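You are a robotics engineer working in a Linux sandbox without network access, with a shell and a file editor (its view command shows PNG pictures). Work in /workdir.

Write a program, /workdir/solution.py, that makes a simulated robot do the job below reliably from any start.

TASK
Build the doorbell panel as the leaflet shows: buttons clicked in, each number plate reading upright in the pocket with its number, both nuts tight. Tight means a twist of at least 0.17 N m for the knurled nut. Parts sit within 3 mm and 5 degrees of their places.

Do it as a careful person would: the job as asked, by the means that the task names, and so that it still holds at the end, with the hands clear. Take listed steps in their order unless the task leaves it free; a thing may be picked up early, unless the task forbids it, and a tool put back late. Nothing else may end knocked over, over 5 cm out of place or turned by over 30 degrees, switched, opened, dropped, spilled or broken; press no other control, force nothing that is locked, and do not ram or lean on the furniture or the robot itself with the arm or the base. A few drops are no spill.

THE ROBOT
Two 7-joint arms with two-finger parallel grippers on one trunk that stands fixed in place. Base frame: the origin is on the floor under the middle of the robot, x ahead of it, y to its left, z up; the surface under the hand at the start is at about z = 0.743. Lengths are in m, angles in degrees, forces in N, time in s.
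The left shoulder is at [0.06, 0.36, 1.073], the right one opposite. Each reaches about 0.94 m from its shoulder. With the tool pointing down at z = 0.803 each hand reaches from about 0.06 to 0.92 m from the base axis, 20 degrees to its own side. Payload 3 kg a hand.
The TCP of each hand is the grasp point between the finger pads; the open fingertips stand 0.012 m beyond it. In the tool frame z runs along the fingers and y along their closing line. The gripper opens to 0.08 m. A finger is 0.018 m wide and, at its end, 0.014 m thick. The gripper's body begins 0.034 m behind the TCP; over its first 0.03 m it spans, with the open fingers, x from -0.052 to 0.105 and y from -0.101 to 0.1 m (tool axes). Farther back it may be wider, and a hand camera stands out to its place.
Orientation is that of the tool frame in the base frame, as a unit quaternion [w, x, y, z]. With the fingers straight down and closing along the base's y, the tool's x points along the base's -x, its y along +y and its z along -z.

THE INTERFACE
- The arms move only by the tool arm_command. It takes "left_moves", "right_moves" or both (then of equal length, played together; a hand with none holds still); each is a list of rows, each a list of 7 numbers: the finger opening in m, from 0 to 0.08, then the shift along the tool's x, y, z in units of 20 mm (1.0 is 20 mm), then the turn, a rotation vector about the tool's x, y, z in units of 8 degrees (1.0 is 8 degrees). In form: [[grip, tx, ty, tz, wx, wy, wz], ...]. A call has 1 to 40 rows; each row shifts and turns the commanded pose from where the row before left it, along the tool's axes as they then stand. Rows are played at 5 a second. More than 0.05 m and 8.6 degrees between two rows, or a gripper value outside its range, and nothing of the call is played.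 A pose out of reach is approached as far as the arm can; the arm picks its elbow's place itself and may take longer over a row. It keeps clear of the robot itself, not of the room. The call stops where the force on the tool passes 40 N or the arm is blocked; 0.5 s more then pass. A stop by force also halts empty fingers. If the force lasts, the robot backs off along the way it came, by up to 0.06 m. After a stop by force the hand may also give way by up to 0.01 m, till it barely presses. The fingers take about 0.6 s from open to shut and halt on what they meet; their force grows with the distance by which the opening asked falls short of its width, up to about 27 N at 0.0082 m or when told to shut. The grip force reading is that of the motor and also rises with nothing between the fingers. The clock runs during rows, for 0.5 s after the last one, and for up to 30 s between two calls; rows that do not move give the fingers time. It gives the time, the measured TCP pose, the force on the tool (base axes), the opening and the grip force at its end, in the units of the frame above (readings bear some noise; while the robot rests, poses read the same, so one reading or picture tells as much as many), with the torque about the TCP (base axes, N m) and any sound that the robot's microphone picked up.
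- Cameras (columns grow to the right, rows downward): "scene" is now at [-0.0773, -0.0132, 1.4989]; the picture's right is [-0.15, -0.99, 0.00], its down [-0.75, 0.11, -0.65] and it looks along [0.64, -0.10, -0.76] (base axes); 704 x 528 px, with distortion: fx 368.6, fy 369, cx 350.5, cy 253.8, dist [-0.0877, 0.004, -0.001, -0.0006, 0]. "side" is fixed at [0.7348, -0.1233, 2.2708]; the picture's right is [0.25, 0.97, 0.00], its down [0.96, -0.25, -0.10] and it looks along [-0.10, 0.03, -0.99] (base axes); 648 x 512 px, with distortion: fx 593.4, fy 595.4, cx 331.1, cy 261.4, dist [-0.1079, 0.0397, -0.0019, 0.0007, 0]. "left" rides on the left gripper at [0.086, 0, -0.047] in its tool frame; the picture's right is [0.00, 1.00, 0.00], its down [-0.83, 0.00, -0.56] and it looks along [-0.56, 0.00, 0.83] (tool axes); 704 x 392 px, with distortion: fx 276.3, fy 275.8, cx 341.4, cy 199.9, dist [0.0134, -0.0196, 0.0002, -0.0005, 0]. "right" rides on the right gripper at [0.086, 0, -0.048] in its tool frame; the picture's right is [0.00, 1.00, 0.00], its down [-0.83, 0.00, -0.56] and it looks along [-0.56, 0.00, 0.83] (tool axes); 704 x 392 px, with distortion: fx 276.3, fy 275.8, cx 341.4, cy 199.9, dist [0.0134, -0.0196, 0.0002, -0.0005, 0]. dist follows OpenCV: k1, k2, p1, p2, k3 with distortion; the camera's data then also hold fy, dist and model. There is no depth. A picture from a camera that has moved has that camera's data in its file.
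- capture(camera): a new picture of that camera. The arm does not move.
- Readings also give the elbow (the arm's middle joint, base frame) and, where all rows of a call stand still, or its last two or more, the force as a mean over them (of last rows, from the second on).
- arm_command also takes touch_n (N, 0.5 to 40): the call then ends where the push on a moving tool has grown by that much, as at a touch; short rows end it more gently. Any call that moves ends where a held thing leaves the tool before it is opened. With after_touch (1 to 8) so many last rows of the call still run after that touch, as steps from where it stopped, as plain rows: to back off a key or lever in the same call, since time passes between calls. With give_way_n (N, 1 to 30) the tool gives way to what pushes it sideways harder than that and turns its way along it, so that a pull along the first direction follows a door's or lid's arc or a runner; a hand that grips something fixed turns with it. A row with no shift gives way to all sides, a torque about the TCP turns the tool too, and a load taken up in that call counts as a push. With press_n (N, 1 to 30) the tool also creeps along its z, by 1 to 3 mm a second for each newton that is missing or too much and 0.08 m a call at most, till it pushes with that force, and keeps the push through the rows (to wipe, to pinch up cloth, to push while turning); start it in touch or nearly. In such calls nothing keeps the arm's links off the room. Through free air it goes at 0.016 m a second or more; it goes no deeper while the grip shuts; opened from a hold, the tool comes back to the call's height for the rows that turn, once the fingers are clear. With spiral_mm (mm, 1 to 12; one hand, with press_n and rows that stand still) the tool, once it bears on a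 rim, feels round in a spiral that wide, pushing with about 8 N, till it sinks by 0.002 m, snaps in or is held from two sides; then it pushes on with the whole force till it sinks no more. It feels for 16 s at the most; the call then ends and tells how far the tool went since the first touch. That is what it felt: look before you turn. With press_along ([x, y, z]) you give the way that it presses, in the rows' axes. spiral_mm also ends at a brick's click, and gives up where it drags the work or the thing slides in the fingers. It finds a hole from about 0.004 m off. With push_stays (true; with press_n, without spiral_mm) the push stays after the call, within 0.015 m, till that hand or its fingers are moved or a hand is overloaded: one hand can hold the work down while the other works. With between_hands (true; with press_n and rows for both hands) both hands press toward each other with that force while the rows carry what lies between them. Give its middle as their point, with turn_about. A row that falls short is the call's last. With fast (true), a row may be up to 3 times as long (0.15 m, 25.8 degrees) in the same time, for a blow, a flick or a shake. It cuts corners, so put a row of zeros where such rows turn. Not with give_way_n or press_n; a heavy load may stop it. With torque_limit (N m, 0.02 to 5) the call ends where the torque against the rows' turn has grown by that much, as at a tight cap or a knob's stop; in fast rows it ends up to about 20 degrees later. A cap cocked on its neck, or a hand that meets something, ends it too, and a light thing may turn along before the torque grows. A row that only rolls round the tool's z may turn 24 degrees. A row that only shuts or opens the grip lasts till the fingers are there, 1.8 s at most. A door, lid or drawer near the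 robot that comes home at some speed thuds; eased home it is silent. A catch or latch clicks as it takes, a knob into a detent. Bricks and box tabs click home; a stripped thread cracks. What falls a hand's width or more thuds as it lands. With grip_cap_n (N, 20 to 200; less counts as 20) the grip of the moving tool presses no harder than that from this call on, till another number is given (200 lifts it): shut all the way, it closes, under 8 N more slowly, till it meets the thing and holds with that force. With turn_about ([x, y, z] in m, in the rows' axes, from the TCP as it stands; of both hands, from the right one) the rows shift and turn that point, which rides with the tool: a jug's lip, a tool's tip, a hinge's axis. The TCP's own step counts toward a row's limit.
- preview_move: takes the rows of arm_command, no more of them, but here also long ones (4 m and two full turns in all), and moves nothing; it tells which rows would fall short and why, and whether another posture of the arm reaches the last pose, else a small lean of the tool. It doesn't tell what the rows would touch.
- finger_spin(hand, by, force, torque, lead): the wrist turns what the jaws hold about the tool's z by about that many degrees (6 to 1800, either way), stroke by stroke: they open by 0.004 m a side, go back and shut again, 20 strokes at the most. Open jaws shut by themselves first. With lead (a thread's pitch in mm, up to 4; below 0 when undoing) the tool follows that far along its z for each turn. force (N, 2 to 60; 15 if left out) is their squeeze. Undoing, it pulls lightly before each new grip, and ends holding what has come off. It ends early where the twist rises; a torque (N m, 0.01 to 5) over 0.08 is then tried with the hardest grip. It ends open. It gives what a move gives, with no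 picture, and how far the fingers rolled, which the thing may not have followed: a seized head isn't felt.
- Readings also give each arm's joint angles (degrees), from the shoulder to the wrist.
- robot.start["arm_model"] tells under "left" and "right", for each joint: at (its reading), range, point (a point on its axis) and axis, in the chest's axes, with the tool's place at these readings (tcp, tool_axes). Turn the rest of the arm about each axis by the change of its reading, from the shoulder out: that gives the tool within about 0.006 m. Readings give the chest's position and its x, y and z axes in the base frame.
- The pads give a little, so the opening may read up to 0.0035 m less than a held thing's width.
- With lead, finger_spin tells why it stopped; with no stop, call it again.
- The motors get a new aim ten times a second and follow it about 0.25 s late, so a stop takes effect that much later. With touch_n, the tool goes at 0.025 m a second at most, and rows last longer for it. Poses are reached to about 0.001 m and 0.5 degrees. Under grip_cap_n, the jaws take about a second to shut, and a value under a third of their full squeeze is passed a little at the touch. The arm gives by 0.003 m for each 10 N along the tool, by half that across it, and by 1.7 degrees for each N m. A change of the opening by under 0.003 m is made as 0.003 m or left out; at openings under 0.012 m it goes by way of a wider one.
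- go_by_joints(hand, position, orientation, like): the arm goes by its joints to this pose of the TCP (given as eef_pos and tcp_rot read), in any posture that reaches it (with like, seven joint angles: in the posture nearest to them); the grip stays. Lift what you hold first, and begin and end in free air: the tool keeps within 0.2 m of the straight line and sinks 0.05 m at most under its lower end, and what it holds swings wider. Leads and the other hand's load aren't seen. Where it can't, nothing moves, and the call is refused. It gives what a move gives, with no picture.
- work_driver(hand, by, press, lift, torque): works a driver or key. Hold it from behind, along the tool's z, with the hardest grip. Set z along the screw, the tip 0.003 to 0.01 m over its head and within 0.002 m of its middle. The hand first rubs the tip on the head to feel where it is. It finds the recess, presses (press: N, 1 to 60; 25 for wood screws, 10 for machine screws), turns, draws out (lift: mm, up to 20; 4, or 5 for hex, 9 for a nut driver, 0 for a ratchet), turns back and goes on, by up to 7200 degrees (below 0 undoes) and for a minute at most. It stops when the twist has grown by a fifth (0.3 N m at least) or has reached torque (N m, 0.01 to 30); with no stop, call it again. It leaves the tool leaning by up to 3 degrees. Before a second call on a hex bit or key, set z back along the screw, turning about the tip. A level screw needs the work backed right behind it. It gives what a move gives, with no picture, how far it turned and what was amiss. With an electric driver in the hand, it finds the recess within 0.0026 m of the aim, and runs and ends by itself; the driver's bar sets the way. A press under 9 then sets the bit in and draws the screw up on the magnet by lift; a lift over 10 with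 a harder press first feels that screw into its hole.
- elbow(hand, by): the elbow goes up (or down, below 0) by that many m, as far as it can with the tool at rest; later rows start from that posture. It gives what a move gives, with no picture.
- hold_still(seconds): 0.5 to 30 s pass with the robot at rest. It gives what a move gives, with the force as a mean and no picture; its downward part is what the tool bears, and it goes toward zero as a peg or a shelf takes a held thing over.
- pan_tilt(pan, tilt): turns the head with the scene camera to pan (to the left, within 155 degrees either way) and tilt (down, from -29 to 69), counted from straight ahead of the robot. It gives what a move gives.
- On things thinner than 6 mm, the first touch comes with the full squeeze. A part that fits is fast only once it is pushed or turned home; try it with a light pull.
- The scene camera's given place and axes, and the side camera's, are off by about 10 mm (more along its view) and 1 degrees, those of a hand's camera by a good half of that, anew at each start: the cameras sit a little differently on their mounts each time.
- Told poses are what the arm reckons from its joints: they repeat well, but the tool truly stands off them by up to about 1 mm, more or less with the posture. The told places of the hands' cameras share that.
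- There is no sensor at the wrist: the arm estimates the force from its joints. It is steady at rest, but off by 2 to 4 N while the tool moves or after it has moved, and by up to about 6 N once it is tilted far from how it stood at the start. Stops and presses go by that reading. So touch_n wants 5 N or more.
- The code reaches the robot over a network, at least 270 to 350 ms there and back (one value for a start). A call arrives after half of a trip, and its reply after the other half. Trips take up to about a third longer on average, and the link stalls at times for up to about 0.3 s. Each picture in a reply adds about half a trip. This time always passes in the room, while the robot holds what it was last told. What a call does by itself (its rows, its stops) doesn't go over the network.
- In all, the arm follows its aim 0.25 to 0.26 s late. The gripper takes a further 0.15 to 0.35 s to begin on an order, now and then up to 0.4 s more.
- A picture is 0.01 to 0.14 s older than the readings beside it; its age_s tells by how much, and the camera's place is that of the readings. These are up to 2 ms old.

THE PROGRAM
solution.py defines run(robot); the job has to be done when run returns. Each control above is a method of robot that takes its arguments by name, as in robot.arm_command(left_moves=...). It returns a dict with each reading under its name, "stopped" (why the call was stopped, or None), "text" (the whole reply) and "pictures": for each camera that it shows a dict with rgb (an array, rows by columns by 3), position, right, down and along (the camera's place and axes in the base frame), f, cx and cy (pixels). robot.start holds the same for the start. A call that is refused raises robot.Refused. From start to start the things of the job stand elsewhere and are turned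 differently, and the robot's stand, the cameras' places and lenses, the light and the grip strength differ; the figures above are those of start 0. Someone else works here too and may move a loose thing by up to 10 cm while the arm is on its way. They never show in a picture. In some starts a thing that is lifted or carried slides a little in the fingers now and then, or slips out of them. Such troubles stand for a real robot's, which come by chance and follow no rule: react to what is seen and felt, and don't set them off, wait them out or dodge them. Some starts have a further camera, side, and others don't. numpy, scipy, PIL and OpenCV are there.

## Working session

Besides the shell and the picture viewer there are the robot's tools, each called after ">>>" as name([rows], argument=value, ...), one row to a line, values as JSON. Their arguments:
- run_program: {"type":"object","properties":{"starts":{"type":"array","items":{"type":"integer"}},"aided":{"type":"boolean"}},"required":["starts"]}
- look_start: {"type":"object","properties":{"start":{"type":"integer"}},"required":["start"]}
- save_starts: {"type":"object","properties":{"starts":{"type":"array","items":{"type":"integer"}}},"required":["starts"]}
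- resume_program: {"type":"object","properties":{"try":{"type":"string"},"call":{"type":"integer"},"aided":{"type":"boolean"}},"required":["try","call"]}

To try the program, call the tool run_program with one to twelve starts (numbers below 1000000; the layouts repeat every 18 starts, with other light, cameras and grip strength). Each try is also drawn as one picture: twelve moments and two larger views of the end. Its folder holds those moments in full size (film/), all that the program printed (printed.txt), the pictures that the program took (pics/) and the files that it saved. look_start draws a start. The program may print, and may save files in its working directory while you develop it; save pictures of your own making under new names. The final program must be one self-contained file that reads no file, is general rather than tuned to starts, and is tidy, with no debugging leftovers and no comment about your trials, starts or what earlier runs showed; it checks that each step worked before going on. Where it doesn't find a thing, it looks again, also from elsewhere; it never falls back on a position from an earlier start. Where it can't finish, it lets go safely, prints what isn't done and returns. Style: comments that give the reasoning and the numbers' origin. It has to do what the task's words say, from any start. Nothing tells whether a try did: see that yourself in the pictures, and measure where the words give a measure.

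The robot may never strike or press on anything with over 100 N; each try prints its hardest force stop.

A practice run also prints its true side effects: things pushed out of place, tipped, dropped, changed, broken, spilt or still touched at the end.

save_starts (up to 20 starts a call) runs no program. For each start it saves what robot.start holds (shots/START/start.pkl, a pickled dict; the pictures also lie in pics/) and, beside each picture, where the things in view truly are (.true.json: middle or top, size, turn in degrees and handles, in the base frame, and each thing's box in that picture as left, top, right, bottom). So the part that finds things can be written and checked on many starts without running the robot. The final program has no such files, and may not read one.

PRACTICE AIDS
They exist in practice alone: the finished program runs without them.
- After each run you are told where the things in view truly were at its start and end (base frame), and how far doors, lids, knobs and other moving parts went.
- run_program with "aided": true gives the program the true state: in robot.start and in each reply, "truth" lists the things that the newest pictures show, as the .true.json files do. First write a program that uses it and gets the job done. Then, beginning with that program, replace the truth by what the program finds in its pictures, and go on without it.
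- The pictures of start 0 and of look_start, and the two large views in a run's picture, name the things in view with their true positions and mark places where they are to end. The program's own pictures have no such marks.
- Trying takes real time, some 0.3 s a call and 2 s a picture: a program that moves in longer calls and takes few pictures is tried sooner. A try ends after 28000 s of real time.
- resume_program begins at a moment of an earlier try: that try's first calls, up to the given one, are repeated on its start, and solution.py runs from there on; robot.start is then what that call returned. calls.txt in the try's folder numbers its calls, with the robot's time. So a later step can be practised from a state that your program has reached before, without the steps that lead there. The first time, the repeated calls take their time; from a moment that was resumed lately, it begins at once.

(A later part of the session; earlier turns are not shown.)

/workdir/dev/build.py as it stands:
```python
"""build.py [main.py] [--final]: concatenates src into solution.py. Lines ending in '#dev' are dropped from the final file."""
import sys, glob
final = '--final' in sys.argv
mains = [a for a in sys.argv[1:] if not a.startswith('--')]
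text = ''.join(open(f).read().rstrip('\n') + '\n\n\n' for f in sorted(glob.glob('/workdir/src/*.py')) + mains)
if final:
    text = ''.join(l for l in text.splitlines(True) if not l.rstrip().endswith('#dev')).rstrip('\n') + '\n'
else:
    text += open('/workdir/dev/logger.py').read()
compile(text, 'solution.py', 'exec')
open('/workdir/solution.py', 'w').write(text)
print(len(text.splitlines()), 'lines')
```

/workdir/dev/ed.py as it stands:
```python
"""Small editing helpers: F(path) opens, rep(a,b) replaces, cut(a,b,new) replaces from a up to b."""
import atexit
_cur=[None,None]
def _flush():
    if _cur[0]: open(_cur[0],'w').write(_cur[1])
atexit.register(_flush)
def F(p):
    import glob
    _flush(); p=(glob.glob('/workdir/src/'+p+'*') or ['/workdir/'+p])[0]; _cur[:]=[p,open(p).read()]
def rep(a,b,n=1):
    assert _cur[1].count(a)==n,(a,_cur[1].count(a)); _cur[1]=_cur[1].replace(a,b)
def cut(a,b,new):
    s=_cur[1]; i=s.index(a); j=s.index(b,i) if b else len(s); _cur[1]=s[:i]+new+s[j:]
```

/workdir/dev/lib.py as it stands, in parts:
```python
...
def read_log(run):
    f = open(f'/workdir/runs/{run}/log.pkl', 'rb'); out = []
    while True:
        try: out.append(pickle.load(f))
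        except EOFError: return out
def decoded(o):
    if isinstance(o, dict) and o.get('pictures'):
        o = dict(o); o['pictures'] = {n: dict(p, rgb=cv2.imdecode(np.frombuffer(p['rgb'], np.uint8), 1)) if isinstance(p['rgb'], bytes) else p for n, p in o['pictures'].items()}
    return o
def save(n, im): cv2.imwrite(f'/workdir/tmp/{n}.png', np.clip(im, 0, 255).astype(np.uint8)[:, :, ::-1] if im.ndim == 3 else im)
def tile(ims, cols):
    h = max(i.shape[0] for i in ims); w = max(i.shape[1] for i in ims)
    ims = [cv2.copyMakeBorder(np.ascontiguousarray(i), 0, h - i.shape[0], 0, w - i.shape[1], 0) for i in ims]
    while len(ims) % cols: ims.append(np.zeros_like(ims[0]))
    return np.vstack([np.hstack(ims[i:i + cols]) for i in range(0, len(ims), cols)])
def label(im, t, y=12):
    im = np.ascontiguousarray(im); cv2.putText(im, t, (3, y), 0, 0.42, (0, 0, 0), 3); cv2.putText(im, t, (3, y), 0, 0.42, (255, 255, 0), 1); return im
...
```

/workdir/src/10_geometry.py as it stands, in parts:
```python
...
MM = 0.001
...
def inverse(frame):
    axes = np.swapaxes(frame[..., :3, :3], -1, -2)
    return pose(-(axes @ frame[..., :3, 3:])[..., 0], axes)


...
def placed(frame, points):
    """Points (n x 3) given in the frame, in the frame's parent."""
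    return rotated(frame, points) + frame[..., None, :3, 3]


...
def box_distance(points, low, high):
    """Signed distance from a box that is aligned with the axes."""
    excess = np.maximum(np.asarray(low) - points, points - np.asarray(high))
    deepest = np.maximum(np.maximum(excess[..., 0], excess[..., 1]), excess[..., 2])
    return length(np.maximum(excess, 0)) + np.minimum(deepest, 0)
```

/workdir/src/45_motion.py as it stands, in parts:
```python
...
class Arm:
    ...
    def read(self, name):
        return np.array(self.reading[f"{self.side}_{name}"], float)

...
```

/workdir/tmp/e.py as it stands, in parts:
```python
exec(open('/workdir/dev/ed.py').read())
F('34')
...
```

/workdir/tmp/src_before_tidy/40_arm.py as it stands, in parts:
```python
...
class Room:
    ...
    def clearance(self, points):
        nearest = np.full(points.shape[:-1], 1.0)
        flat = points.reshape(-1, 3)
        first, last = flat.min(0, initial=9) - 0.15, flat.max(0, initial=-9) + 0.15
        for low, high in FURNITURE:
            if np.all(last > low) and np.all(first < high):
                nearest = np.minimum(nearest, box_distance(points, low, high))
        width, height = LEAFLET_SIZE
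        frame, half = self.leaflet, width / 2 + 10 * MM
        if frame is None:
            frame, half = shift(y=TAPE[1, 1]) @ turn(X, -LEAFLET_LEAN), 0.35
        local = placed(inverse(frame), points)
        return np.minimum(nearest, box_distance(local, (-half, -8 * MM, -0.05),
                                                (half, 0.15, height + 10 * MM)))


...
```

```bash
cd /workdir && cat > /tmp/d3.py <<'E'
exec(open('/workdir/dev/lib.py').read())
L=[e for e in read_log('038_start412') if not isinstance(e[2],str)]
ims=[]
for i,(n,k,o) in enumerate(L[:80]):
    if n=='capture' and i>55:
        ims.append(label(decoded(o)['pictures'][k['camera']]['rgb'],f"{i} {k['camera']}"))
print(len(ims))
save('a',tile([cv2.resize(i,(528,294)) for i in ims],3))
E
python3 /tmp/d3.py
```

```text
12
```

View /workdir/tmp/a.png

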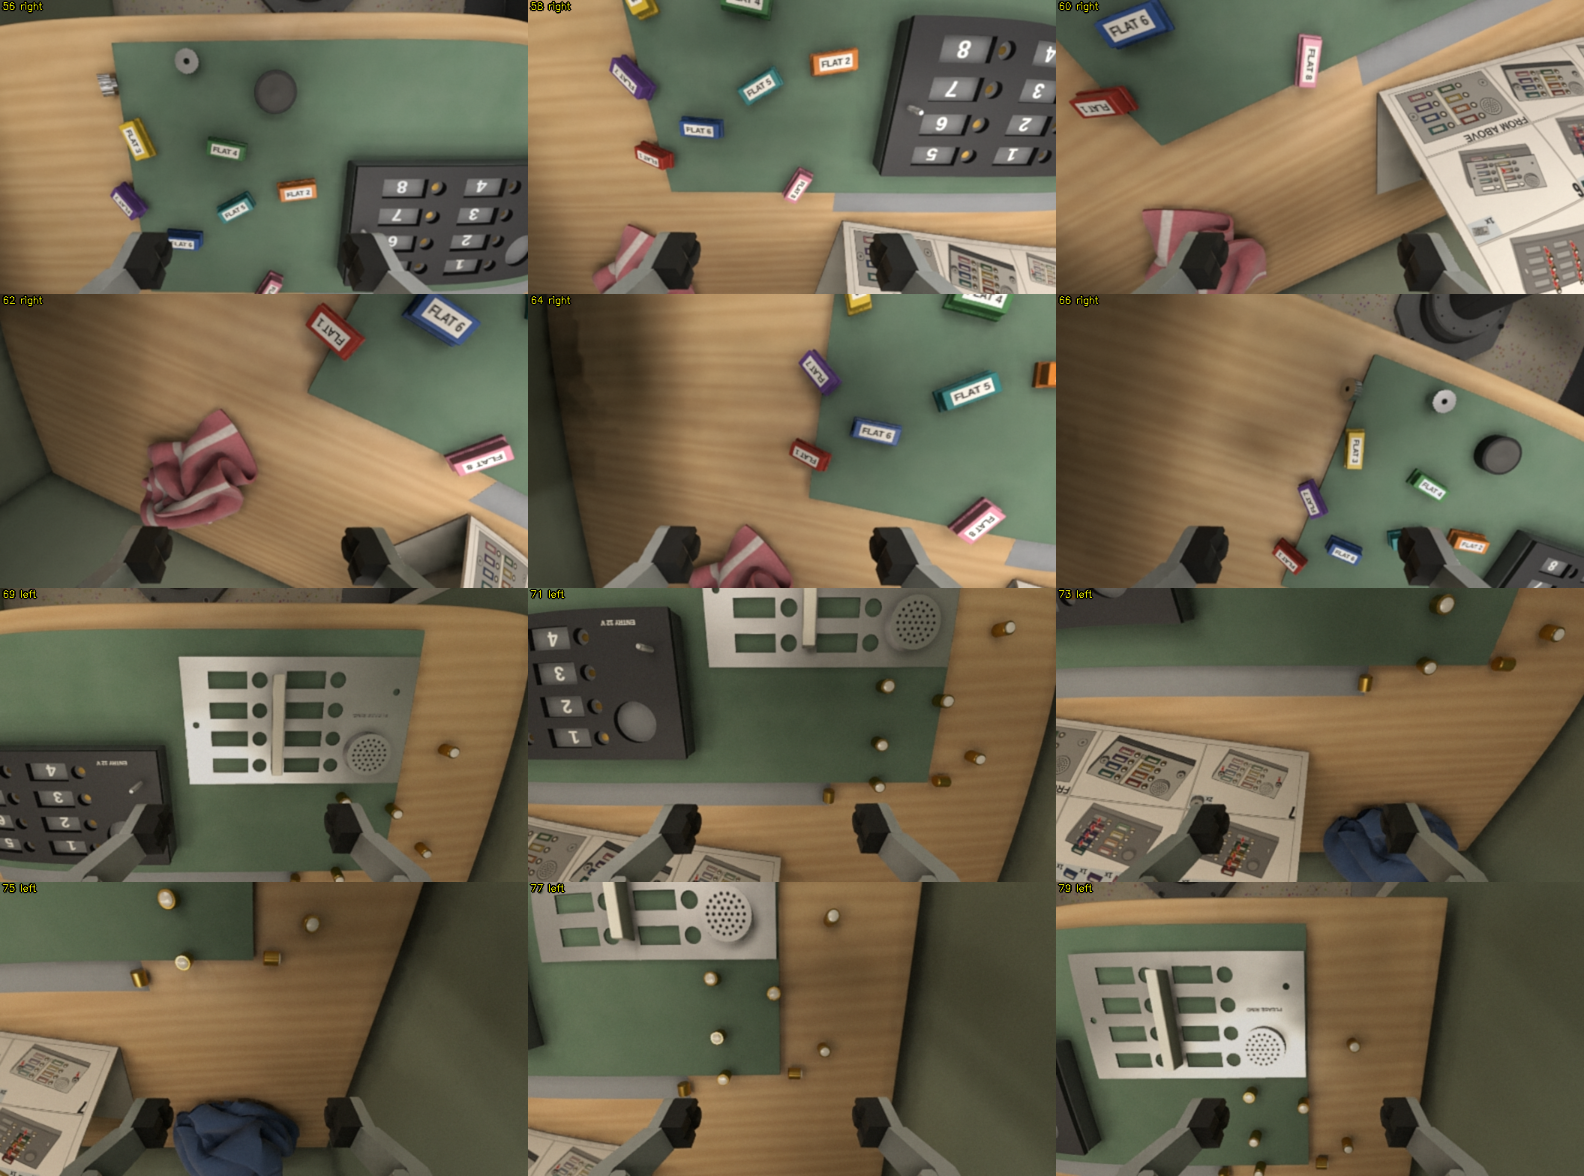

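```bash
cd /workdir && cat src/34_find.py; cat src/32_fit.py
```

```text
RANDOM = np.random.default_rng(0)
LEVEL = np.array([3 * MM, 3 * MM, 0.3 * MM, 0.01, 0.01, 6])  # spreads for a part that lies flat
ANY_WAY = np.array([3 * MM, 3 * MM, 3 * MM, 10, 10, 10])
# The strokes of "FLAT" on a label, and a bar for the digit: x, y of both ends in mm.
LETTERING = np.array([[-13, -2.7, -13, 2.8], [-13, 2.6, -9.6, 2.6], [-13, 0, -9.8, 0], [-7.7, 2.8, -7.7, -2.4],
                      [-7.7, -2.4, -4.2, -2.4], [-3, -2.7, -0.7, 2.8], [-0.7, 2.8, 1.7, -2.7], [-2, -1, 0.7, -1],
                      [2.1, 2.6, 6.5, 2.6], [4.3, 2.6, 4.3, -2.7], [11.7, 2.6, 11.7, -2.6]]) * MM


def ground_height(points):
    heights = np.where(inside(points, MAT), MAT_Z, BENCH_Z)
    on_panel = inside(points, [-PANEL_HALF, PANEL_HALF])
    spots = points[on_panel][:, None, :2]
    sunk = (np.abs(spots - POCKETS) < POCKET_HALF).all(2) | (length(spots - SOCKETS) < SOCKET_RADIUS)
    heights[on_panel] = FLOOR * (sunk | (length(spots - SPEAKER_WELL) < WELL_RADIUS)).any(1)
    return heights


def lowered(shape, frames, surface=ground_height):
    """The frames moved up or down till the part touches the surface."""
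    points = placed(frames, np.r_[shape.hull, shape.skin])
    return shift(z=(surface(points) - points[..., 2]).max(-1)) @ frames


def colour_match(shape, frames, views):
    """For each frame, how much of the part's area shows the right colours, and how much shows."""
    matching, shown = 0, 1e-6
    for view in views:
        labels = view.labels(placed(frames, shape.skin))
        areas = shape.shown(placed(inverse(frames), view.eye[None])[:, 0]) * (labels > 0) / len(views)
        matching += np.sum(areas * shape.evidence[np.arange(len(shape.skin)), labels], 1)
        shown += areas.sum(1)
    return matching, shown


def edge_match(shape, frames, views):
    """For frames that differ little, the share of the part's edges that the pictures confirm."""
    found, expected = 0.0, 1e-6
    for view in views:
        points, tangents, trust = shape.visible_edges(placed(inverse(frames[0]), view.eye[None])[0])
        trust = trust * view.sees(placed(frames[0], points))
        normals = view.across(placed(frames[0], points), rotated(frames[0], tangents))[1]
        found += np.tanh(view.contrast(view.project(placed(frames, points)), normals) / 0.09) @ trust
        expected += trust.sum()
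    return found / expected


def quality(shape, frame, views):
    """Near 1 for a true fit, under 0.5 for a false one."""
    matching, shown = colour_match(shape, frame[None], views)
    return np.cbrt(matching / np.maximum(shown, 0.4) * edge_match(shape, frame[None], views) ** 2)[0]


def climb(score, frame, spread, rounds=5):
    """Random search for a higher score, in steps that shrink. The spread is as for refine()."""
    for size in np.geomspace(1, 0.25, rounds):
        moves = RANDOM.normal(size=(36, 6)) * np.r_[spread[:3], np.radians(spread[3:])] * size
        moves[0] = 0
        trials = nudged(frame, moves)
        frame = trials[np.argmax(score(trials))]
    return frame


def likeness(shape, frames, views):
    return 0.6 * colour_match(shape, frames, views)[0] + edge_match(shape, frames, views)


def ways_to_lie(shape, place, surface):
    """For each way of lying near a place: poses (by heading first), and whether they are level."""
    ring = turn(Z, np.arange(0, 360, 45))[:, :3, 0]
    spots = place * [1, 1, 0] + 0.25 * shape.radius * np.r_[[0 * X], ring]
    grounds = surface(place + shape.radius * np.array([0.8 * ring, 0.4 * ring]))
    for rest in shape.rests:
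        yaws = [0] if shape.round and abs(rest[2, 2]) > 0.99 else np.arange(0, 360, 15)
        turned = turn(Z, yaws)[:, None] @ rest
        for ground in np.unique(grounds):
            yield pose(spots + (ground - placed(rest, shape.hull)[:, 2].min()) * Z) @ turned, True
        # It may lean on a step. The face plate is so long that it can reach the panel's edge from afar.
        leans, downhill = ((15, 30, 55) if rest[2, 2] > 0.99 else (20,)) if np.ptp(grounds) else (), ring
        if shape is FACE_PLATE and inside(place, [-PANEL_HALF, PANEL_HALF], shape.radius):
            leans, downhill = (7, 11, 16), np.copysign([X, Y], place)
        for lean in leans:
            tipping = turn(np.cross(Z, downhill), lean)[:, None]
            yield lowered(shape, pose(spots) @ tipping @ turned[:, None], surface), False


def locate(shape, place, views, surface, effort=2):
    """The pose of a part near a place, however it lies. More effort follows up more guesses."""
    def by_colour(frames):
        return colour_match(shape, frames, views)[0]

    def by_both(frames):
        return likeness(shape, frames, views)

    def spread(level):
        step, lean = 0.1 * shape.radius, 0 if level else shape.wobble
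        return np.array([step, step, lean * 0.15 * MM, lean, lean, 4 + shape.wobble])

    def finish(frame, level):
        frame = climb(by_both, frame, 0.5 * spread(level), 4)
        if shape is FACE_PLATE:  # most of its edges also match if it is taken to lie whole rows aside
            frame = climb(by_both, frame, 0.12 * spread(level), 4)
            frame = max(frame @ shift(y=np.arange(-2, 3) * (ROWS[0] - ROWS[1])), key=lambda f: by_both(f[None])[0])
        frame = refine(shape, frame, views, LEVEL if level else ANY_WAY, (3, 2, 1.5))
        # A free fit always scores a little higher, so it has to be clearly better.
        return by_both(frame[None])[0] - (0 if level else 0.06), frame

    guesses = []
    for frames, level in ways_to_lie(shape, place, surface):
        # Colours hardly tell one end from the other, so each range of headings gets a guess.
        for sector in np.array_split(frames, min(len(frames), effort)):
            sector = sector.reshape(-1, 4, 4)
            frame = climb(by_colour, sector[np.argmax(by_colour(sector))], spread(level), 3)
            guesses.append((by_both(frame[None])[0], frame, level))
    fits = [finish(frame, level) for _, frame, level in sorted(guesses, key=lambda guess: -guess[0])[:effort + 1]]
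    best = max(fits, key=lambda fit: fit[0])
    leaning = finish(best[1], False)  # on another part
    locate.fits = [(round(float(s), 2), round(angle_between(f[:3, 2], Z))) for s, f in fits + [leaning]] #dev
    return leaning[1] if leaning[0] > best[0] + 0.03 else best[1]


def agreed_places(points, votes, views):
    """Those of the points at which the votes of the views that see them peak, the surest first."""
    share = votes / np.maximum(sum(view.sees(points) for view in views), 3)
    peaks = (share >= maximum_filter(share, 7)) & (share > 0.2)
    return points[peaks][np.argsort(-share[peaks])]


def ringed_places(radius, views):
    """Points over the panel around which the views show a level ring of that radius."""
    points = np.array([plane(-PANEL_HALF, PANEL_HALF, 1.5 * MM, z) for z in np.arange(9, 38, 2) * MM], np.float32)
    votes = sum(np.tanh(view.contrast(*view.across(points + radius * outward, np.cross(Z, outward))) / 0.06) / 18
                for view in views for outward in turn(Z, np.arange(18) * 20)[:, :3, 0])
    return agreed_places(points, votes, views)


def dull_places(radius, views):
    """Points over the face plate where the views show a patch of steel that is darker than the rest."""
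    points, votes = plane(-PANEL_HALF, PANEL_HALF, 1.5 * MM, 16 * MM), 0
    for view in views:
        size, bright = radius * view.focal[0] / view.eye[2], np.log(view.rgb.max(2) + np.float32(20))
        steel = np.zeros_like(bright)
        view.paint(steel, BACK_PANEL.hull * [1, 1, 0], 1)
        steel *= length(tints(blurred(view.rgb, 1)) - view.cast) < 0.2
        around = blurred(bright * steel, 1.5 * size) / (blurred(steel, 1.5 * size) + 1e-3)
        dullness = blurred(np.clip((around - bright) / 0.25, -1, 1) * steel, 0.45 * size)
        votes = votes + sample(dullness, view.project(points)) * view.sees(points)
    return agreed_places(points, votes, views)


def locate_on_panel(shape, views, surface):
    """The pose of the speaker or a nut on the panel, from its edges alone; or None."""
    face, by_edges = shape.prisms[-1], functools.partial(edge_match, shape, views=views)
    leans = plane((-90, -90), (90, 90), 15).reshape(-1, 3)
    leans = turn(leans[length(leans) <= 90], 1.0)
    ends = np.array(tipped(0, 180) if shape is NUT else tipped(0))[:, None]
    ways = (leans @ ends).reshape(-1, 4, 4)
    # The speaker's rim and a nut's hole show as rings. A nut on its side doesn't mirror the light.
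    guesses = [(pose(place) @ leans @ shift(z=-abs(face.top)) @ ends).reshape(-1, 4, 4)
               for place in ringed_places(face.half[0], views)[:12]]
    for place in dull_places(shape.radius, views)[:4] if shape is NUT else []:
        spots = pose(place) @ shift(*grid(*[np.arange(-4, 5, 2) * MM] * 3))
        guesses.append(np.array([spots[np.argmax(by_edges(spots @ way))] @ way for way in ways]))
    fits = []
    for frames in guesses:
        afloat = (frames - lowered(shape, frames, surface))[:, 2, 3]
        resting = frames[(afloat > -5 * MM) & (afloat < 10 * MM)]  # a nut may hang on its stud
        for frame in sorted(resting, key=lambda frame: -by_edges(frame[None])[0])[:3]:
            frame = refine(shape, climb(by_edges, frame, ANY_WAY / 3, 4), views, ANY_WAY, (3, 2, 1.5))
            fits.append((by_edges(frame[None])[0], frame))
    locate_on_panel.fits = [(round(float(e), 2), (f[:3, 3] * 1000).round().tolist(), round(angle_between(f[:3, 2], Z))) for e, f in fits] #dev
    log('RING', shape.name, len(views), sorted(locate_on_panel.fits)[::-1][:6:2]) #dev
    share, frame = max(fits, key=lambda fit: fit[0], default=(0, None))
    return frame if share > 0.45 else None  # over half of a true fit's edges show, about a third of a false one's


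def legibility(frame, views):
    """Above zero if the plate's label reads along its x axis, below if it reads the other way."""
    window = plane((-14.5 * MM, -4 * MM), (14.5 * MM, 4 * MM), 0.5 * MM, 8.2 * MM).reshape(-1, 3)
    share = np.linspace(0, 1, 12)[:, None, None]
    strokes = (share * LETTERING[:, :2] + (1 - share) * LETTERING[:, 2:]).reshape(-1, 2)
    ink = np.exp(-(length(window[:, None, :2] - strokes).min(1) / MM) ** 2)
    points, votes = placed(frame, window), [0.0]
    for view in views:
        if view.sees(points).all() and angle_between(view.eye - frame[:3, 3], frame[:3, 2]) < 70:
            dark = -view.colours(points).mean(1)
            votes.append(np.corrcoef(dark, ink)[0, 1] - np.corrcoef(dark, ink[::-1])[0, 1])
    return max(votes, key=abs)


def best_views(views, place, count=3):
    """The views that show a place best: from near by and from above."""
    showing = [view for view in views if view.sees(place + 12 * MM * np.array([X, -X, Y, -Y])).all()]
    return sorted(showing, key=lambda view: length(view.eye - place) ** 2 / (view.eye - place)[2])[:count]


def likely_places(shape, views, raster):
    """Points of the raster where the views agree on the part's main colour, the surest first."""
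    table = np.maximum(EVIDENCE[shape.prisms[0].material], 0)
    votes, weights = 0, 1e-9
    for view in views:
        labels = view.labels(raster)
        weight = (labels > 0) * unit(view.eye - raster)[..., 2] ** 2
        votes, weights = votes + weight * table[labels], weights + weight
    step = raster[0, 1, 0] - raster[0, 0, 0]
    core, around = (blurred((votes / np.maximum(weights, 0.5)) ** 2, share * shape.radius / step)
                    for share in (0.35, 1.2))
    heat = core - around
    peaks = (heat >= cv2.dilate(heat, np.ones((5, 5)))) & (heat > 0.08)
    return raster[peaks][np.argsort(-heat[peaks])]


def find_leaflet(views):
    """The middle of the leaflet's lower edge, with z up along the paper; or None."""
    x, z = grid(np.linspace(-0.57, 0.57, 58) * LEAFLET_SIZE[0], np.array([-15, -9, -4, 4, 9, 15, 40]) * MM)
    paper = np.where((np.abs(x) < LEAFLET_SIZE[0] / 2) & (z > 0), 1, -1)
    table = EVIDENCE["white"].round()

    def score(frames):
        labels = np.array([view.labels(placed(frames, np.c_[x, 0 * x, z])) for view in views])
        return np.mean(table[labels].sum(0) / np.maximum((labels > 0).sum(0), 1) * paper, 1)

    across, back, yaw = grid(np.arange(-0.2, 0.21, 0.05), np.arange(0.15, 0.36, 0.012), np.arange(-24, 25, 4))
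    frames = shift(across, back, BENCH_Z) @ turn(Z, yaw) @ turn(X, -LEAFLET_LEAN)
    frame = climb(score, frames[np.argmax(score(frames))], [0.025, 0.006, 0, 0, 0, 2], 9)
    return frame if score(frame[None])[0] > 0.6 else None
# ======================================================================================
# Finding parts in pictures
# ======================================================================================

def edge_matches(shape, frame, view, reach):
    """The part's visible edge points, the pixels they snap to, their normals and weights."""
    points, tangents, trust = shape.visible_edges(placed(inverse(frame), view.eye[None])[0])
    seen = view.sees(placed(frame, points))
    pixels, normals = view.across(placed(frame, points[seen]), rotated(frame, tangents[seen]))
    pixels, contrast = view.snap(pixels, normals, reach)
    return points[seen], pixels, normals, trust[seen] * np.clip(contrast / 0.08 - 0.15, 0, 1)


def refine(shape, frame, views, spread, reaches=(4, 2.5, 1.5, 1.5)):
    """Moves the part's edges onto the pictures' edges.

    The spread says how far it may shift (m) and turn (degrees) along each of the views' axes.
    """
    spread = np.r_[spread[:3], np.radians(spread[3:])]
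    scaled = np.zeros(6)
    for reach in reaches:
        current = nudged(frame, scaled * spread)
        probes = nudged(current, 1e-5 * np.eye(6))
        misses, slopes, weights = [], [], []
        for view in views:
            points, pixels, normals, weight = edge_matches(shape, current, view, reach)
            miss = np.sum((view.project(placed(current, points)) - pixels) * normals, -1)
            probed = np.sum((view.project(placed(probes, points)) - pixels) * normals, -1)
            misses.append(miss)
            slopes.append((probed - miss).T / 1e-5 * spread)
            weights.append(weight)
        misses, slopes, weights = (np.concatenate(each) for each in (misses, slopes, weights))
        step = np.zeros(6)
        for tolerance in (reach, reach / 2, reach / 3, reach / 3):  # stray edges count ever less
            weighted = slopes.T * (weights / (1 + ((misses + slopes @ step) / tolerance) ** 2))
            step = -np.linalg.solve(weighted @ slopes + np.eye(6), weighted @ misses + scaled)
        scaled += step
    return nudged(frame, scaled * spread)
```

```bash
cd /workdir && python3 dev/build.py && OMP_NUM_THREADS=1 python3 dev/t_monte.py 1 1 && echo "038_start412 19" > tmp/resume.txt && cat dev/logger.py | head -120
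```

```text
2463 lines
1 [-0.05 -0.46] yaw 7 cpu 31   arms 2, setup events 0


# ---------------- development harness ----------------
import pickle as _pickle, time as _time, traceback as _tb, sys as _sys
class Logged:
    def __init__(s, robot):
        s._r = robot; s.start = robot.start; s.Refused = robot.Refused; s.n = 0; s.t = 0
        s._f = open('log.pkl', 'wb'); _pickle.dump(('start', {}, robot.start), s._f); s._f.flush()
    def __getattr__(s, name):
        def f(**k):
            try:
                o = getattr(s._r, name)(**k)
            except s._r.Refused as e:
                _pickle.dump((name, k, 'REFUSED ' + str(e)), s._f); s._f.flush(); log('REFUSED', name, e); raise
            s.n += 1; s.t = o.get('time_s', s.t)
            c = dict(o)
            if c.get('pictures'):
                c['pictures'] = {n: dict(p, rgb=cv2.imencode('.png', np.asarray(p['rgb'], np.uint8))[1].tobytes()) for n, p in o['pictures'].items()}
            _pickle.dump((name, k, c), s._f); s._f.flush()
            if name not in ('capture', 'preview_move'):
                side = k.get('hand') or ('left' if 'left_moves' in k else 'right')
                opts = {a: (len(b) if a.endswith('moves') else b) for a, b in k.items() if a not in ('position', 'orientation', 'like')}
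                if side + '_eef_pos' in o:
                    log('   ', name, opts, o[side + '_eef_pos'], 'F', o[side + '_force'], 'gap', o[side + '_finger_gap'], o[side + '_grasp_force'], 'q', np.round(o[side + '_joint angles']).astype(int).tolist(), '|', {a: str(b)[:150] for a, b in o.items() if a not in s.start and 'mean force' not in a and 'joints allow' not in a and a != 'stops so far'} or '')
            return o
        return f
_LOG = None; _ROBOT = None
def log(*a):
    global _LOG
    if _LOG is None: _LOG = open('trace.txt', 'w')
    with np.printoptions(precision=4, suppress=True, linewidth=200):
        _LOG.write('[%d %.0fs] ' % (_ROBOT.n, _ROBOT.t) + ' '.join(map(str, a)) + '\n'); _LOG.flush()
_inner_run = run
def run(robot):
    global _ROBOT
    _ROBOT = Logged(robot); t0 = _time.time(); c0 = _time.process_time()
    try:
        _inner_run(_ROBOT)
    except Exception:
        log(_tb.format_exc()); print(_tb.format_exc()[-600:])
    print('real %.0f cpu %.0f sim %.0f calls %d' % (_time.time() - t0, _time.process_time() - c0, _ROBOT.t, _ROBOT.n))
def keep(tag, part, views, held=None):
    with open('keep.pkl', 'ab') as f:
        _pickle.dump(dict(tag=tag, n=_ROBOT.n, name=part.shape.name, frame=part.frame, held=held,
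                          views=[dict(n=v.n, camera=v.camera, tool=v.tool, gap=v.gap, cast=v.cast) for v in views]), f)
_look = Arm.look
def _numbered_look(arm):
    v = _look(arm); v.n = _ROBOT.n; return v
Arm.look = _numbered_look
def checkpoint(job, done):
    parts = lambda ps: [(p.shape.name, p.frame, p.troubles) for p in ps]
    arms = [job.arms[0], job.arms[0].other]
    state = dict(done=done, n=_ROBOT.n, loose=parts(job.inventory.loose), fitted=parts(job.inventory.fitted), leaflet=job.room.leaflet, panel=job.inventory.panel, pusher=job.pusher and job.pusher.side,
                 start=job.first_start if hasattr(job, 'first_start') else None,
                 arms=[dict(side=a.side, seed=a.calibration.seed, values=a.calibration.values, panel=a.panel, cast=a.calibration.cast, rest=a.rest, ready=a.ready, grip=a.grip, reading=a.reading, commanded=a.commanded) for a in arms])
    for a in state['arms']: a['reading'] = {k: v for k, v in a['reading'].items() if k != 'pictures'}
    _pickle.dump(state, open('state_%d.pkl' % done, 'wb')); log('=== STEP', done, STEPS[done][0].name if done < len(STEPS) else 'end')
def resume(job):
    """With /workdir/tmp/resume.txt ('run step') and a robot time above zero, restores that checkpoint."""
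    if _ROBOT.start.get('time_s', 1) == 0: return None
    folder, done = open('/workdir/tmp/resume.txt').read().split()
    state = _pickle.load(open('/workdir/runs/%s/state_%s.pkl' % (folder, done), 'rb'))
    job.first_start = _ROBOT.start = state['start'] or _pickle.load(open('/workdir/runs/%s/log.pkl' % folder, 'rb'))[2]
    shapes = {s.name: s for s in KIT}; arms = []
    for a in state['arms']:
        arm = Arm(_ROBOT, a['side'], job.room, a['seed']); c = arm.calibration; c.values, c.panel, c.cast = a['values'], a['panel'], a['cast']
        arm.rest, arm.ready, arm.grip, arm.reading, arm.commanded = a['rest'], a['ready'], a['grip'], a['reading'], a['commanded']; arms.append(arm)
    arms[0].other, arms[1].other = arms[1], arms[0]; job.arms = [a for a in arms if a.ready]
    job.room.leaflet, job.room.margin = state['leaflet'], 15 * MM
    job.inventory.loose, job.inventory.fitted = ([Part(shapes[n], f) for n, f, _ in state[k]] for k in ('loose', 'fitted'))
    job.inventory.panel = state.get('panel', np.eye(4)); job.pusher = {a.side: a for a in arms}.get(state.get('pusher', arms[0].side))
    return state['done']
import os as _os, json as _json
_CHAOS = _json.load(open('/workdir/tmp/chaos.json')) if _os.path.exists('/workdir/tmp/chaos.json') else {}
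_DICE = np.random.default_rng(int(''.join(c for c in _os.getcwd() if c.isdigit()) or 0)); _TESTED = set()
def chaos(job, arm, move):
    """Practice only: lets go of a part over the panel, to test the recovery."""
    part = arm.part; kind = part.shape.name.split()[0]; step = len(job.inventory.fitted), part.shape.name
    if step in _TESTED or not move.direct: return
    _TESTED.add(step)
    if _DICE.random() >= _CHAOS.get(kind, 0): return
    spot = np.r_[_DICE.uniform(-1, 1, 2) * (0.13, 0.075), 0]
    if kind == 'button' and arm.side == 'left' and _DICE.random() < 0.3: spot += [p for p in job.inventory.loose if p.shape is FACE_PLATE][0].place * [1, 1, 0]
    if kind == 'face': spot = part.place * [1, 1, 0] * _DICE.uniform(*_CHAOS.get('share', (0.1, 0.9)))
    goal = pose(spot - part.place * [1, 1, 0]) @ arm.aimed; goal = shift(z=CRUISE - arm.lowest(goal)) @ goal
    try: arm.travel(goal)
    except Trouble: 
        if arm.part: return
        raise
    log('CHAOS', part.shape.name, spot); arm.part = None; arm.set_grip(arm.read("finger_gap") + 8 * MM)
    raise Trouble(f"the {part.shape.name} was let go")
if _CHAOS:
    _fit = Job.fit
    def _going_on(job, shape, seat):
        if shape is PLATES[3] and _DICE.random() < _CHAOS.get('pop', 0): log('CHAOS pop'); job.arms[0].sounds.append('pop')
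        try: _fit(job, shape, seat)
        except Trouble as t:
            log('CHAOS gave up', t); print('gave up', t)
            if shape is FACE_PLATE: raise
    Job.fit = _going_on
    STEPS = STEPS[:_CHAOS.get('steps', 20)]
def final_look(job):
    if job.arms and not any(a.part for a in job.arms):
        arm = job.arms[0]; views = [job.look_at(arm, (0, 0, 0), 0.2, 0, p, r) for p, r in ((15, 0), (-15, 0))]
        keep('final', Part(FACE_PLATE, np.eye(4)), list(filter(None, views)))
def culprit(arm, joints, reached=None):
    if reached is not None and not reached.all(): return 'unreached at %d/%d %s' % (np.argmin(reached), len(reached), joints[np.argmin(reached)].round())
    c, r = arm.spheres(joints); o, sz = arm.other.spheres(arm.other.read('joint angles')); large = sz > .02
    opts = {'other': (length(c[:, :, None] - o[large]) - sz[large] - .06).min(2) - r, 'room': arm.room.clearance(c) - r + 1e-6}
    for i, (lo, hi) in enumerate(FURNITURE): opts['box%d' % i] = box_distance(c, lo, hi) - r
    k = min(opts, key=lambda k: opts[k].min()); i, j = np.unravel_index(np.argmin(opts[k]), opts[k].shape)
    return '%s %.3f row %d/%d sphere %d at %s' % (k, opts[k].min(), i, len(joints), j, c[i, j].round(2))
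```

```bash
cd /workdir && cat > /tmp/e2.py <<'E'
exec(open('/workdir/dev/ed.py').read())
F('40')
rep('''        local = placed(inverse(frame), points)
        return np.minimum(nearest, box_distance(local, (-half, -8 * MM, -0.05),
                                                (half, 0.15, height + 10 * MM)))
''','''        # Its box takes in the bench behind it, where the printed parts would seem to lie.
        local = placed(inverse(frame), points)
        return np.minimum(nearest, box_distance(local, (-half, -8 * MM, -0.05), (half, 0.4, height + 10 * MM)))
''')
E
python3 /tmp/e2.py && python3 dev/build.py && OMP_NUM_THREADS=1 python3 dev/t_monte.py 1 1
```

```text
2463 lines
1 [-0.05 -0.46] yaw 7 cpu 32   arms 2, setup events 0
```

>>> resume_program(try="038_start412", call=658, aided=true)

```text
start 412: the program ran to its end; ended at 2552 s after 305 calls; force stops 0; side effects: none; picture: runs/039_start412/film.png
truly, at the start (base frame, m): round speaker middle [0.531, -0.142, 0.764], turned -85.0 degrees; number plate middle [0.772, -0.308, 0.762], turned -99.0 degrees; number plate middle [0.647, -0.103, 0.764], turned 103.0 degrees; number plate middle [0.598, -0.298, 0.764], turned 24.0 degrees; number plate middle [0.601, -0.193, 0.764], turned 83.0 degrees; number plate middle [0.677, -0.178, 0.764], turned 125.0 degrees; number plate middle [0.73, -0.245, 0.764], turned 90.0 degrees; number plate middle [0.68, -0.316, 0.762], turned -129.0 degrees; number plate middle [0.8, -0.124, 0.764], turned -23.0 degrees; face plate middle [0.541, 0.398, 0.768], turned -85.0 degrees; bell button middle [0.648, 0.544, 0.765], turned 76.0 degrees; bell button middle [0.762, 0.487, 0.765], turned 39.0 degrees; bell button middle [0.717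, 0.614, 0.756], turned 46.0 degrees; bell button middle [0.755, 0.58, 0.755], turned 2.0 degrees; bell button middle [0.707, 0.479, 0.765], turned 20.0 degrees; bell button middle [0.637, 0.472, 0.765], turned -101.0 degrees
truly, at the end (base frame, m): round speaker middle [0.701, 0.192, 0.788], turned -82.0 degrees; number plate middle [0.725, 0.113, 0.788], turned -85.0 degrees; number plate middle [0.689, 0.111, 0.788], turned -85.0 degrees; number plate middle [0.653, 0.108, 0.788], turned -85.0 degrees; number plate middle [0.618, 0.103, 0.788], turned -85.0 degrees; number plate middle [0.733, 0.02, 0.788], turned -85.0 degrees; number plate middle [0.697, 0.018, 0.788], turned -85.0 degrees; number plate middle [0.661, 0.015, 0.788], turned -85.0 degrees; number plate middle [0.625, 0.012, 0.788], turned -85.0 degrees; face plate middle [0.673, 0.1, 0.798], turned -85.0 degrees; bell button middle [0.729, 0.058, 0.789], turned 31.0 degrees; bell button middle [0.614, 0.142, 0.789], turned 2.0 degrees; bell button middle [0.622, 0.049, 0.789], turned -59.0 degrees; bell button middle [0.658, 0.052, 0.789], turned -150.0 degrees; bell button middle [0.65, 0.145, 0.789], turned -9.0 degrees; bell button middle [0.722, 0.151, 0.789], turned -153.0 degrees
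Trying again: the nut isn't seen where it was.
Trying again: the nut isn't seen where it was.
Trying again: the nut has been moved.
Trying again: the nut isn't seen where it was.
Trying again: the nut isn't seen where it was.
Trying again: the nut isn't seen where it was.
real 1406 cpu 238 sim 2552 calls 305
```

```bash
cd /workdir && grep -v "arm_command\|go_by_joints" runs/039_start412/trace.txt | cut -c1-220
```

```text
[0 0s] === STEP 19 nut
[0 0s] TROUBLE the nut isn't seen where it was
[6 1590s]   find nut [202. 261. -27.] tilt 90 q 0.41 need 1 free True
[6 1590s]   find nut [217. 290. -31.] tilt 0 q 0.30 need 0 free True
[6 1590s]   find nut [-417.  117.  -17.] tilt 154 q 0.08 need 0 free True
[6 1590s]   find nut [221. 124. -19.] tilt 43 q -0.07 need 0 free True
[13 1613s] inspect nut 2 [189.2 262.2 -26.7] tilt 90 q 0.14 [(0.36, 90), (0.26, 90), (0.19, 43), (0.38, 81)]
[13 1613s] TROUBLE the nut isn't seen where it was
[21 1635s]   find nut [406. -18. -16.] tilt 150 q 0.01 need 1 free True
[21 1635s]   find nut [-23. 164. -28.] tilt 43 q -0.03 need 1 free True
[21 1635s]   find nut [408.  17. -19.] tilt 33 q -0.04 need 1 free True
[21 1635s]   find nut [89. 71. 15.] tilt 90 q -0.12 need 1 free True
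[30 1663s]   find nut [206. 113. -19.] tilt 43 q 0.03 need 1 free True
[30 1663s]   find nut [-42. 158. -28.] tilt 43 q -0.03 need 1 free True
[30 1663s]   find nut [-67. 155. -28.] tilt 43 q -0.03 need 1 free True
[30 1663s]   find nut [-155.  159.  -28.] tilt 43 q -0.04 need 1 free True
[50 1698s] RING nut 10 [(0.46, [3.0, -33.0, 20.0], 75), (0.38, [8.0, -34.0, 14.0], 99), (0.28, [8.0, -4.0, 19.0], 32)]
[70 1759s] RING nut 10 [(0.45, [4.0, -34.0, 15.0], 98), (0.41, [4.0, -34.0, 15.0], 99), (0.29, [8.0, -4.0, 19.0], 27)]
[70 1759s] PLAN nut left ('stage', -90, 0, np.float64(0.0332))
[75 1796s] last look edge 0.17 colour -0.26
[75 1796s] TROUBLE the nut has been moved
[96 1849s] RING nut 10 [(0.27, [-64.0, 17.0, 18.0], 19), (0.27, [-66.0, 23.0, 20.0], 1), (0.21, [129.0, 3.0, 9.0], 67)]
[100 1874s] inspect nut 2 [  3.4 -35.8  14.5] tilt 90 q 0.00 [(0.31, 43), (0.44, 95), (0.47, 90), (0.4, 100)]
[100 1874s] TROUBLE the nut isn't seen where it was
[108 1897s]   find nut [164. 131. -17.] tilt 53 q 0.07 need 1 free True
[108 1897s]   find nut [  98. -209.  -21.] tilt 12 q 0.05 need 1 free True
[108 1897s]   find nut [ 77. 168. -28.] tilt 43 q -0.03 need 1 free True
[108 1897s]   find nut [216. 120. -28.] tilt 43 q -0.05 need 1 free False
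[115 1912s]   find nut [186. 239. -28.] tilt 43 q 0.37 need 1 free True
[115 1912s]   find nut [198. 262. -28.] tilt 43 q 0.16 need 0 free True
[115 1912s]   find nut [-187.  130.  -28.] tilt 43 q -0.04 need 0 free True
[115 1912s]   find nut [110. 128. -28.] tilt 43 q -0.05 need 0 free True
[120 1929s] inspect nut 2 [171.8 239.2 -26.7] tilt 90 q 0.29 [(0.69, 90), (0.55, 43), (0.45, 43), (0.62, 91)]
[122 1933s] inspect nut 3 [164.7 237.6 -28.4] tilt 43 q 0.26 [(0.74, 43), (0.71, 43), (0.69, 0), (0.71, 43), (0.74, 43), (0.71, 37)]
[124 1940s] inspect nut 4 [165.7 244.  -28.4] tilt 43 q 0.26 [(0.71, 0), (0.73, 43), (0.73, 43), (0.66, 43), (0.69, 90), (0.69, 33)]
[124 1940s] TROUBLE the nut isn't seen where it was
[133 1968s]   find nut [-36. 164. -28.] tilt 43 q -0.03 need 1 free True
[133 1968s]   find nut [-55. 164. -28.] tilt 43 q -0.03 need 1 free True
[133 1968s]   find nut [408.  86. -19.] tilt 43 q -0.08 need 1 free True
[142 1993s]   find nut [408.  24. -20.] tilt 31 q 0.05 need 1 free True
[142 1993s]   find nut [ 408. -101.  -19.] tilt 43 q 0.04 need 1 free True
[142 1993s]   find nut [-190.  164.  -28.] tilt 43 q 0.03 need 1 free True
[142 1993s]   find nut [412. -27. -20.] tilt 31 q 0.03 need 1 free True
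[163 2034s] RING nut 10 [(0.51, [4.0, 0.0, 16.0], 78), (0.47, [3.0, -33.0, 21.0], 73), (0.41, [8.0, -33.0, 19.0], 97)]
[186 2112s] RING nut 10 [(0.27, [-66.0, 23.0, 20.0], 19), (0.26, [-66.0, 22.0, 20.0], 21), (0.16, [124.0, -4.0, 9.0], 103)]
[190 2140s] inspect nut 2 [3.3 0.4 8.7] tilt 43 q 0.00 [(0.45, 43), (0.43, 43), (0.39, 90), (0.38, 40)]
[190 2140s] TROUBLE the nut isn't seen where it was
[198 2161s]   find nut [140. 174. -27.] tilt 90 q 0.24 need 1 free True
[198 2161s]   find nut [ 67. 118. -28.] tilt 43 q -0.08 need 1 free False
[198 2161s]   find nut [172. 131. -17.] tilt 36 q -0.11 need 1 free True
[198 2161s]   find nut [-71. 116. -28.] tilt 43 q -0.12 need 1 free False
[205 2179s]   find nut [ -65. -210.  -21.] tilt 12 q 0.06 need 1 free True
[205 2179s]   find nut [-225. -210.  -20.] tilt 31 q 0.05 need 1 free True
[205 2179s]   find nut [  69. -216.  -19.] tilt 41 q 0.05 need 1 free True
[205 2179s]   find nut [-238. -210.  -19.] tilt 33 q 0.05 need 1 free True
[225 2214s] RING nut 10 [(0.43, [5.0, -34.0, 12.0], 99), (0.4, [4.0, -33.0, 21.0], 81), (0.28, [7.0, -2.0, 21.0], 119)]
[234 2263s]   find nut [ 417. -171.  -26.] tilt 62 q 0.62 need 1 free True
[234 2263s]   find nut [ 231. -210.  -18.] tilt 17 q 0.05 need 0 free True
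[234 2263s]   find nut [180. 123. -19.] tilt 35 q 0.05 need 0 free True
[234 2263s]   find nut [ 267. -210.  -21.] tilt 15 q -0.03 need 0 free True
[238 2278s] inspect nut 2 [ 420.9 -169.5  -31. ] tilt 0 q 0.37 [(0.48, 13), (0.61, 0), (0.52, 17), (0.53, 8)]
[240 2283s] inspect nut 3 [ 419.  -170.3  -27.5] tilt 55 q 0.57 [(0.79, 55), (0.63, 0), (0.78, 55), (0.52, 17), (0.57, 0), (0.79, 55)]
[242 2289s] inspect nut 4 [ 419.  -170.4  -27.2] tilt 55 q 0.58 [(0.68, 43), (0.58, 6), (0.82, 55), (0.84, 55), (0.84, 54), (0.84, 55)]
[242 2289s] PLAN nut right ('stage', 99, 15, np.float64(0.0386))
[248 2302s] last look edge 0.74 colour 0.78
[249 2305s] at grasp [-0.5946 -0.4049  0.5024] 8
[251 2308s] set down [-0.005  -0.17   -0.0139] heading -180 tilt 11
[260 2332s] inspect nut 2 [  -5.7 -164.1  -21.9] tilt 0 q 0.80 [(0.96, 43), (0.99, 43), (1.31, 0), (1.27, 1)]
[260 2332s] PLAN nut right ('direct', 30, 0, np.float64(0.0386))
[262 2336s] last look edge 0.84 colour 0.54
[263 2339s] at grasp [-0.5866 -0.2812  0.839 ] 8
[268 2350s] inserted nut short 9.5 [-0.322   0.0224]
[270 2352s] SLIP 0.0 [0. 0. 0. 0. 0. 0.]
[272 2357s] inserted nut short -0.9 [-0.1483 -0.5009]
[277 2428s]     finger_spin {'hand': 'right', 'by': 1800, 'lead': 1.0, 'torque': 0.27} [0.6829, -0.0248, 0.8121] F [-0.4, 0.4, 1.7] gap 0.038 0.1 q [44, 49, -19, 86, 20, 48, 115] | {'fingers rolled': '1070.0', 'strokes':
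[277 2428s] spun [ 0.005  -0.5207 15.6066]
[282 2441s] top 8 [-0.3013  0.0902  3.7057] None
[286 2510s]     finger_spin {'hand': 'right', 'by': 1800, 'lead': 1.0, 'torque': 0.27} [0.6829, -0.0251, 0.8094] F [0.6, 0.3, 0.2] gap 0.0383 0.0 q [41, 48, -15, 87, 16, 46, 107] | {'fingers rolled': '1060.0', 'strokes':
[286 2510s] spun [ 0.3084 -0.5484 12.9071]
[291 2523s] top 8 [0.5009 0.0194 0.6071] None
[296 2533s] TWIST stopped in row 11 (right hand): the torque grew by the amount asked; the commanded pose is now the measured one -39.091190359064214
[297 2535s] STANDS True -46.56911564672724
```

```bash
cd /workdir && grep -n "def blank" -A22 src/20_view.py; grep -n "def paint" -A12 src/20_view.py; grep -n "def sees" -A12 src/20_view.py;  grep -n "def project" -A14 src/20_view.py; for r in runs/03[0-8]_*; do [ -f $r/trace.txt ] && awk -v r=$r '/=== STEP 0/{exit} /find/{for(i=1;i<=NF;i++) if($i=="q") q=$(i+1); if(q>0.28 && q<0.55) print r, $0}' $r/trace.txt; done | grep "free True" | cut -c6-130
```

```text
106:    def blank(self, part):
107-        """Takes a part's own colours out of the labels. What lies on it in other colours stays."""
108-        outline = np.zeros_like(self.usable)
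109-        corners = placed(part.frame, part.shape.hull)
110-        if self.sees(corners).any():
111-            self.paint(outline, corners, 1, margin=2)
112-            self.label_map[(outline > 0) & (part.shape.evidence.max(0) > 0)[self.label_map]] = 0
113-
114-    @property
115-    def slopes(self):
116-        """Gradients of log colour across and down (times 10000), which don't depend on the light."""
117-        if self._slopes is None:
118-            logs = np.log(blurred(self.rgb, 0.8) + 20)
119-            self._slopes = [cv2.Sobel(logs, cv2.CV_32F, dx, 1 - dx, scale=1e4 / 8).astype(np.int16)
120-                            for dx in (1, 0)]
121-        return self._slopes
122-
123-    def across(self, points, tangents):
124-        """Pixels of points on edges, and the unit normals of those edges in the picture."""
125-        pixels = self.project(points)
126-        along = unit(self.project(points + 0.2 * MM * tangents) - pixels)
127-        return pixels, np.stack([-along[..., 1], along[..., 0]], -1)
128-
85:    def paint(self, mask, points, value, margin=0):
86-        """Fills the outline of a convex body in a mask."""
87-        pixels = np.clip(self.project(points), -3000, 3000)
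88-        hull = cv2.convexHull(np.round(pixels).astype(np.int32))
89-        cv2.fillConvexPoly(mask, hull, value)
90-        if margin:
91-            cv2.polylines(mask, [hull], True, value, 2 * margin)
92-
93-    def sees(self, points):
94-        return sample(self.usable, self.project(points), cv2.INTER_NEAREST) > 0
95-
96-    def colours(self, points):
97-        return sample(self.rgb, self.project(points)).astype(np.float32)
93:    def sees(self, points):
94-        return sample(self.usable, self.project(points), cv2.INTER_NEAREST) > 0
95-
96-    def colours(self, points):
97-        return sample(self.rgb, self.project(points)).astype(np.float32)
98-
99-    @functools.cached_property
100-    def label_map(self):
101-        return label_pixels(self)
102-
103-    def labels(self, points):
104-        return sample(self.label_map, self.project(points), cv2.INTER_NEAREST)
105-
53:    def project(self, points):
54-        local = (points - self.eye) @ self.camera[:3, :3]
55-        depth = np.maximum(local[..., 2], 1e-4)
56-        x, y = local[..., 0] / depth, local[..., 1] / depth
57-        # The lens model folds back beyond the picture's corners, so it is frozen there.
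58-        r2 = np.minimum(x * x + y * y, 2.6)
59-        k1, k2, p1, p2, k3 = self.distortion
60-        gain = 1 + r2 * (k1 + r2 * (k2 + r2 * k3)) + np.clip(2 * (p1 * y + p2 * x), -0.1, 0.1)
61-        return (np.stack([x * gain + p2 * r2, y * gain + p1 * r2], -1)
62-                * self.focal + self.centre)
63-
64-    def rays(self, pixels):
65-        wanted = (pixels - self.centre) / self.focal
66-        flat = cv2.undistortPoints(wanted.reshape(-1, 1, 2), np.eye(3), self.distortion)
67-        flat = flat.reshape(pixels.shape)
030_start204 [79 136s]   find plate 6 [-499.  444.  -29.] tilt 100 q 0.35 need 0 free True
030_start204 [79 136s]   find nut [424.  89. -28.] tilt 43 q 0.40 need 1 free True
032_start214 [79 135s]   find plate 6 [-507.  442.  -29.] tilt 100 q 0.39 need 0 free True
032_start214 [79 135s]   find nut [ 419. -170.  -27.] tilt 55 q 0.52 need 1 free True
032_start214 [79 135s]   find nut [-79. 475. -27.] tilt 90 q 0.40 need 0 free True
032_start214 [79 135s]   find nut [-92. 456. -28.] tilt 43 q 0.39 need 0 free True
032_start214 [79 135s]   find nut [ 59. 453. -28.] tilt 43 q 0.35 need 0 free True
032_start217 [83 142s]   find nut [421.  27. -29.] tilt 43 q 0.53 need 1 free True
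033_start219 [81 149s]   find nut [ 420. -170.  -28.] tilt 43 q 0.47 need 1 free True
034_start229 [79 135s]   find plate 6 [-514.  463.  -29.] tilt 100 q 0.38 need 0 free True
034_start235 [79 135s]   find nut [108. 384. -28.] tilt 43 q 0.45 need 0 free True
034_start235 [79 135s]   find nut [-93. 475. -31.] tilt 0 q 0.29 need 0 free True
034_start237 [80 148s]   find nut [ 422. -172.  -28.] tilt 43 q 0.39 need 1 free True
034_start243 [79 144s]   find nut [-68. 466. -27.] tilt 90 q 0.38 need 0 free True
035_start232 [80 139s]   find nut [ 416. -168.  -22.] tilt 12 q 0.36 need 1 free True
035_start232 [80 139s]   find nut [-109.  436.  -28.] tilt 43 q 0.35 need 0 free True
035_start240 [79 130s]   find nut [424.  88. -28.] tilt 43 q 0.43 need 1 free True
037_start304 [79 141s]   find plate 6 [-498.  443.  -29.] tilt 100 q 0.31 need 0 free True
037_start304 [79 141s]   find nut [-74. 469. -28.] tilt 43 q 0.39 need 0 free True
037_start309 [82 149s]   find nut [ 420. -170.  -28.] tilt 43 q 0.48 need 1 free True
037_start309 [82 149s]   find nut [133. 352. -27.] tilt 90 q 0.45 need 0 free True
037_start309 [82 149s]   find nut [129. 405. -28.] tilt 43 q 0.37 need 0 free True
038_start402 [79 139s]   find nut [429.  88. -28.] tilt 43 q 0.50 need 1 free True
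038_start403 [79 136s]   find plate 6 [-494.  435.  -29.] tilt 100 q 0.38 need 0 free True
038_start405 [79 144s]   find nut [-11. 463. -31.] tilt 0 q 0.33 need 0 free True
038_start407 [79 131s]   find plate 6 [-498.  447.  -31.] tilt 180 q 0.48 need 0 free True
038_start412 [79 144s]   find plate 6 [-498.  418.  -16.] tilt 100 q 0.40 need 0 free True
038_start412 [79 144s]   find nut [-83. 472. -27.] tilt 90 q 0.43 need 1 free True
038_start412 [79 144s]   find nut [ 421. -171.  -31.] tilt 180 q 0.33 need 0 free True
```

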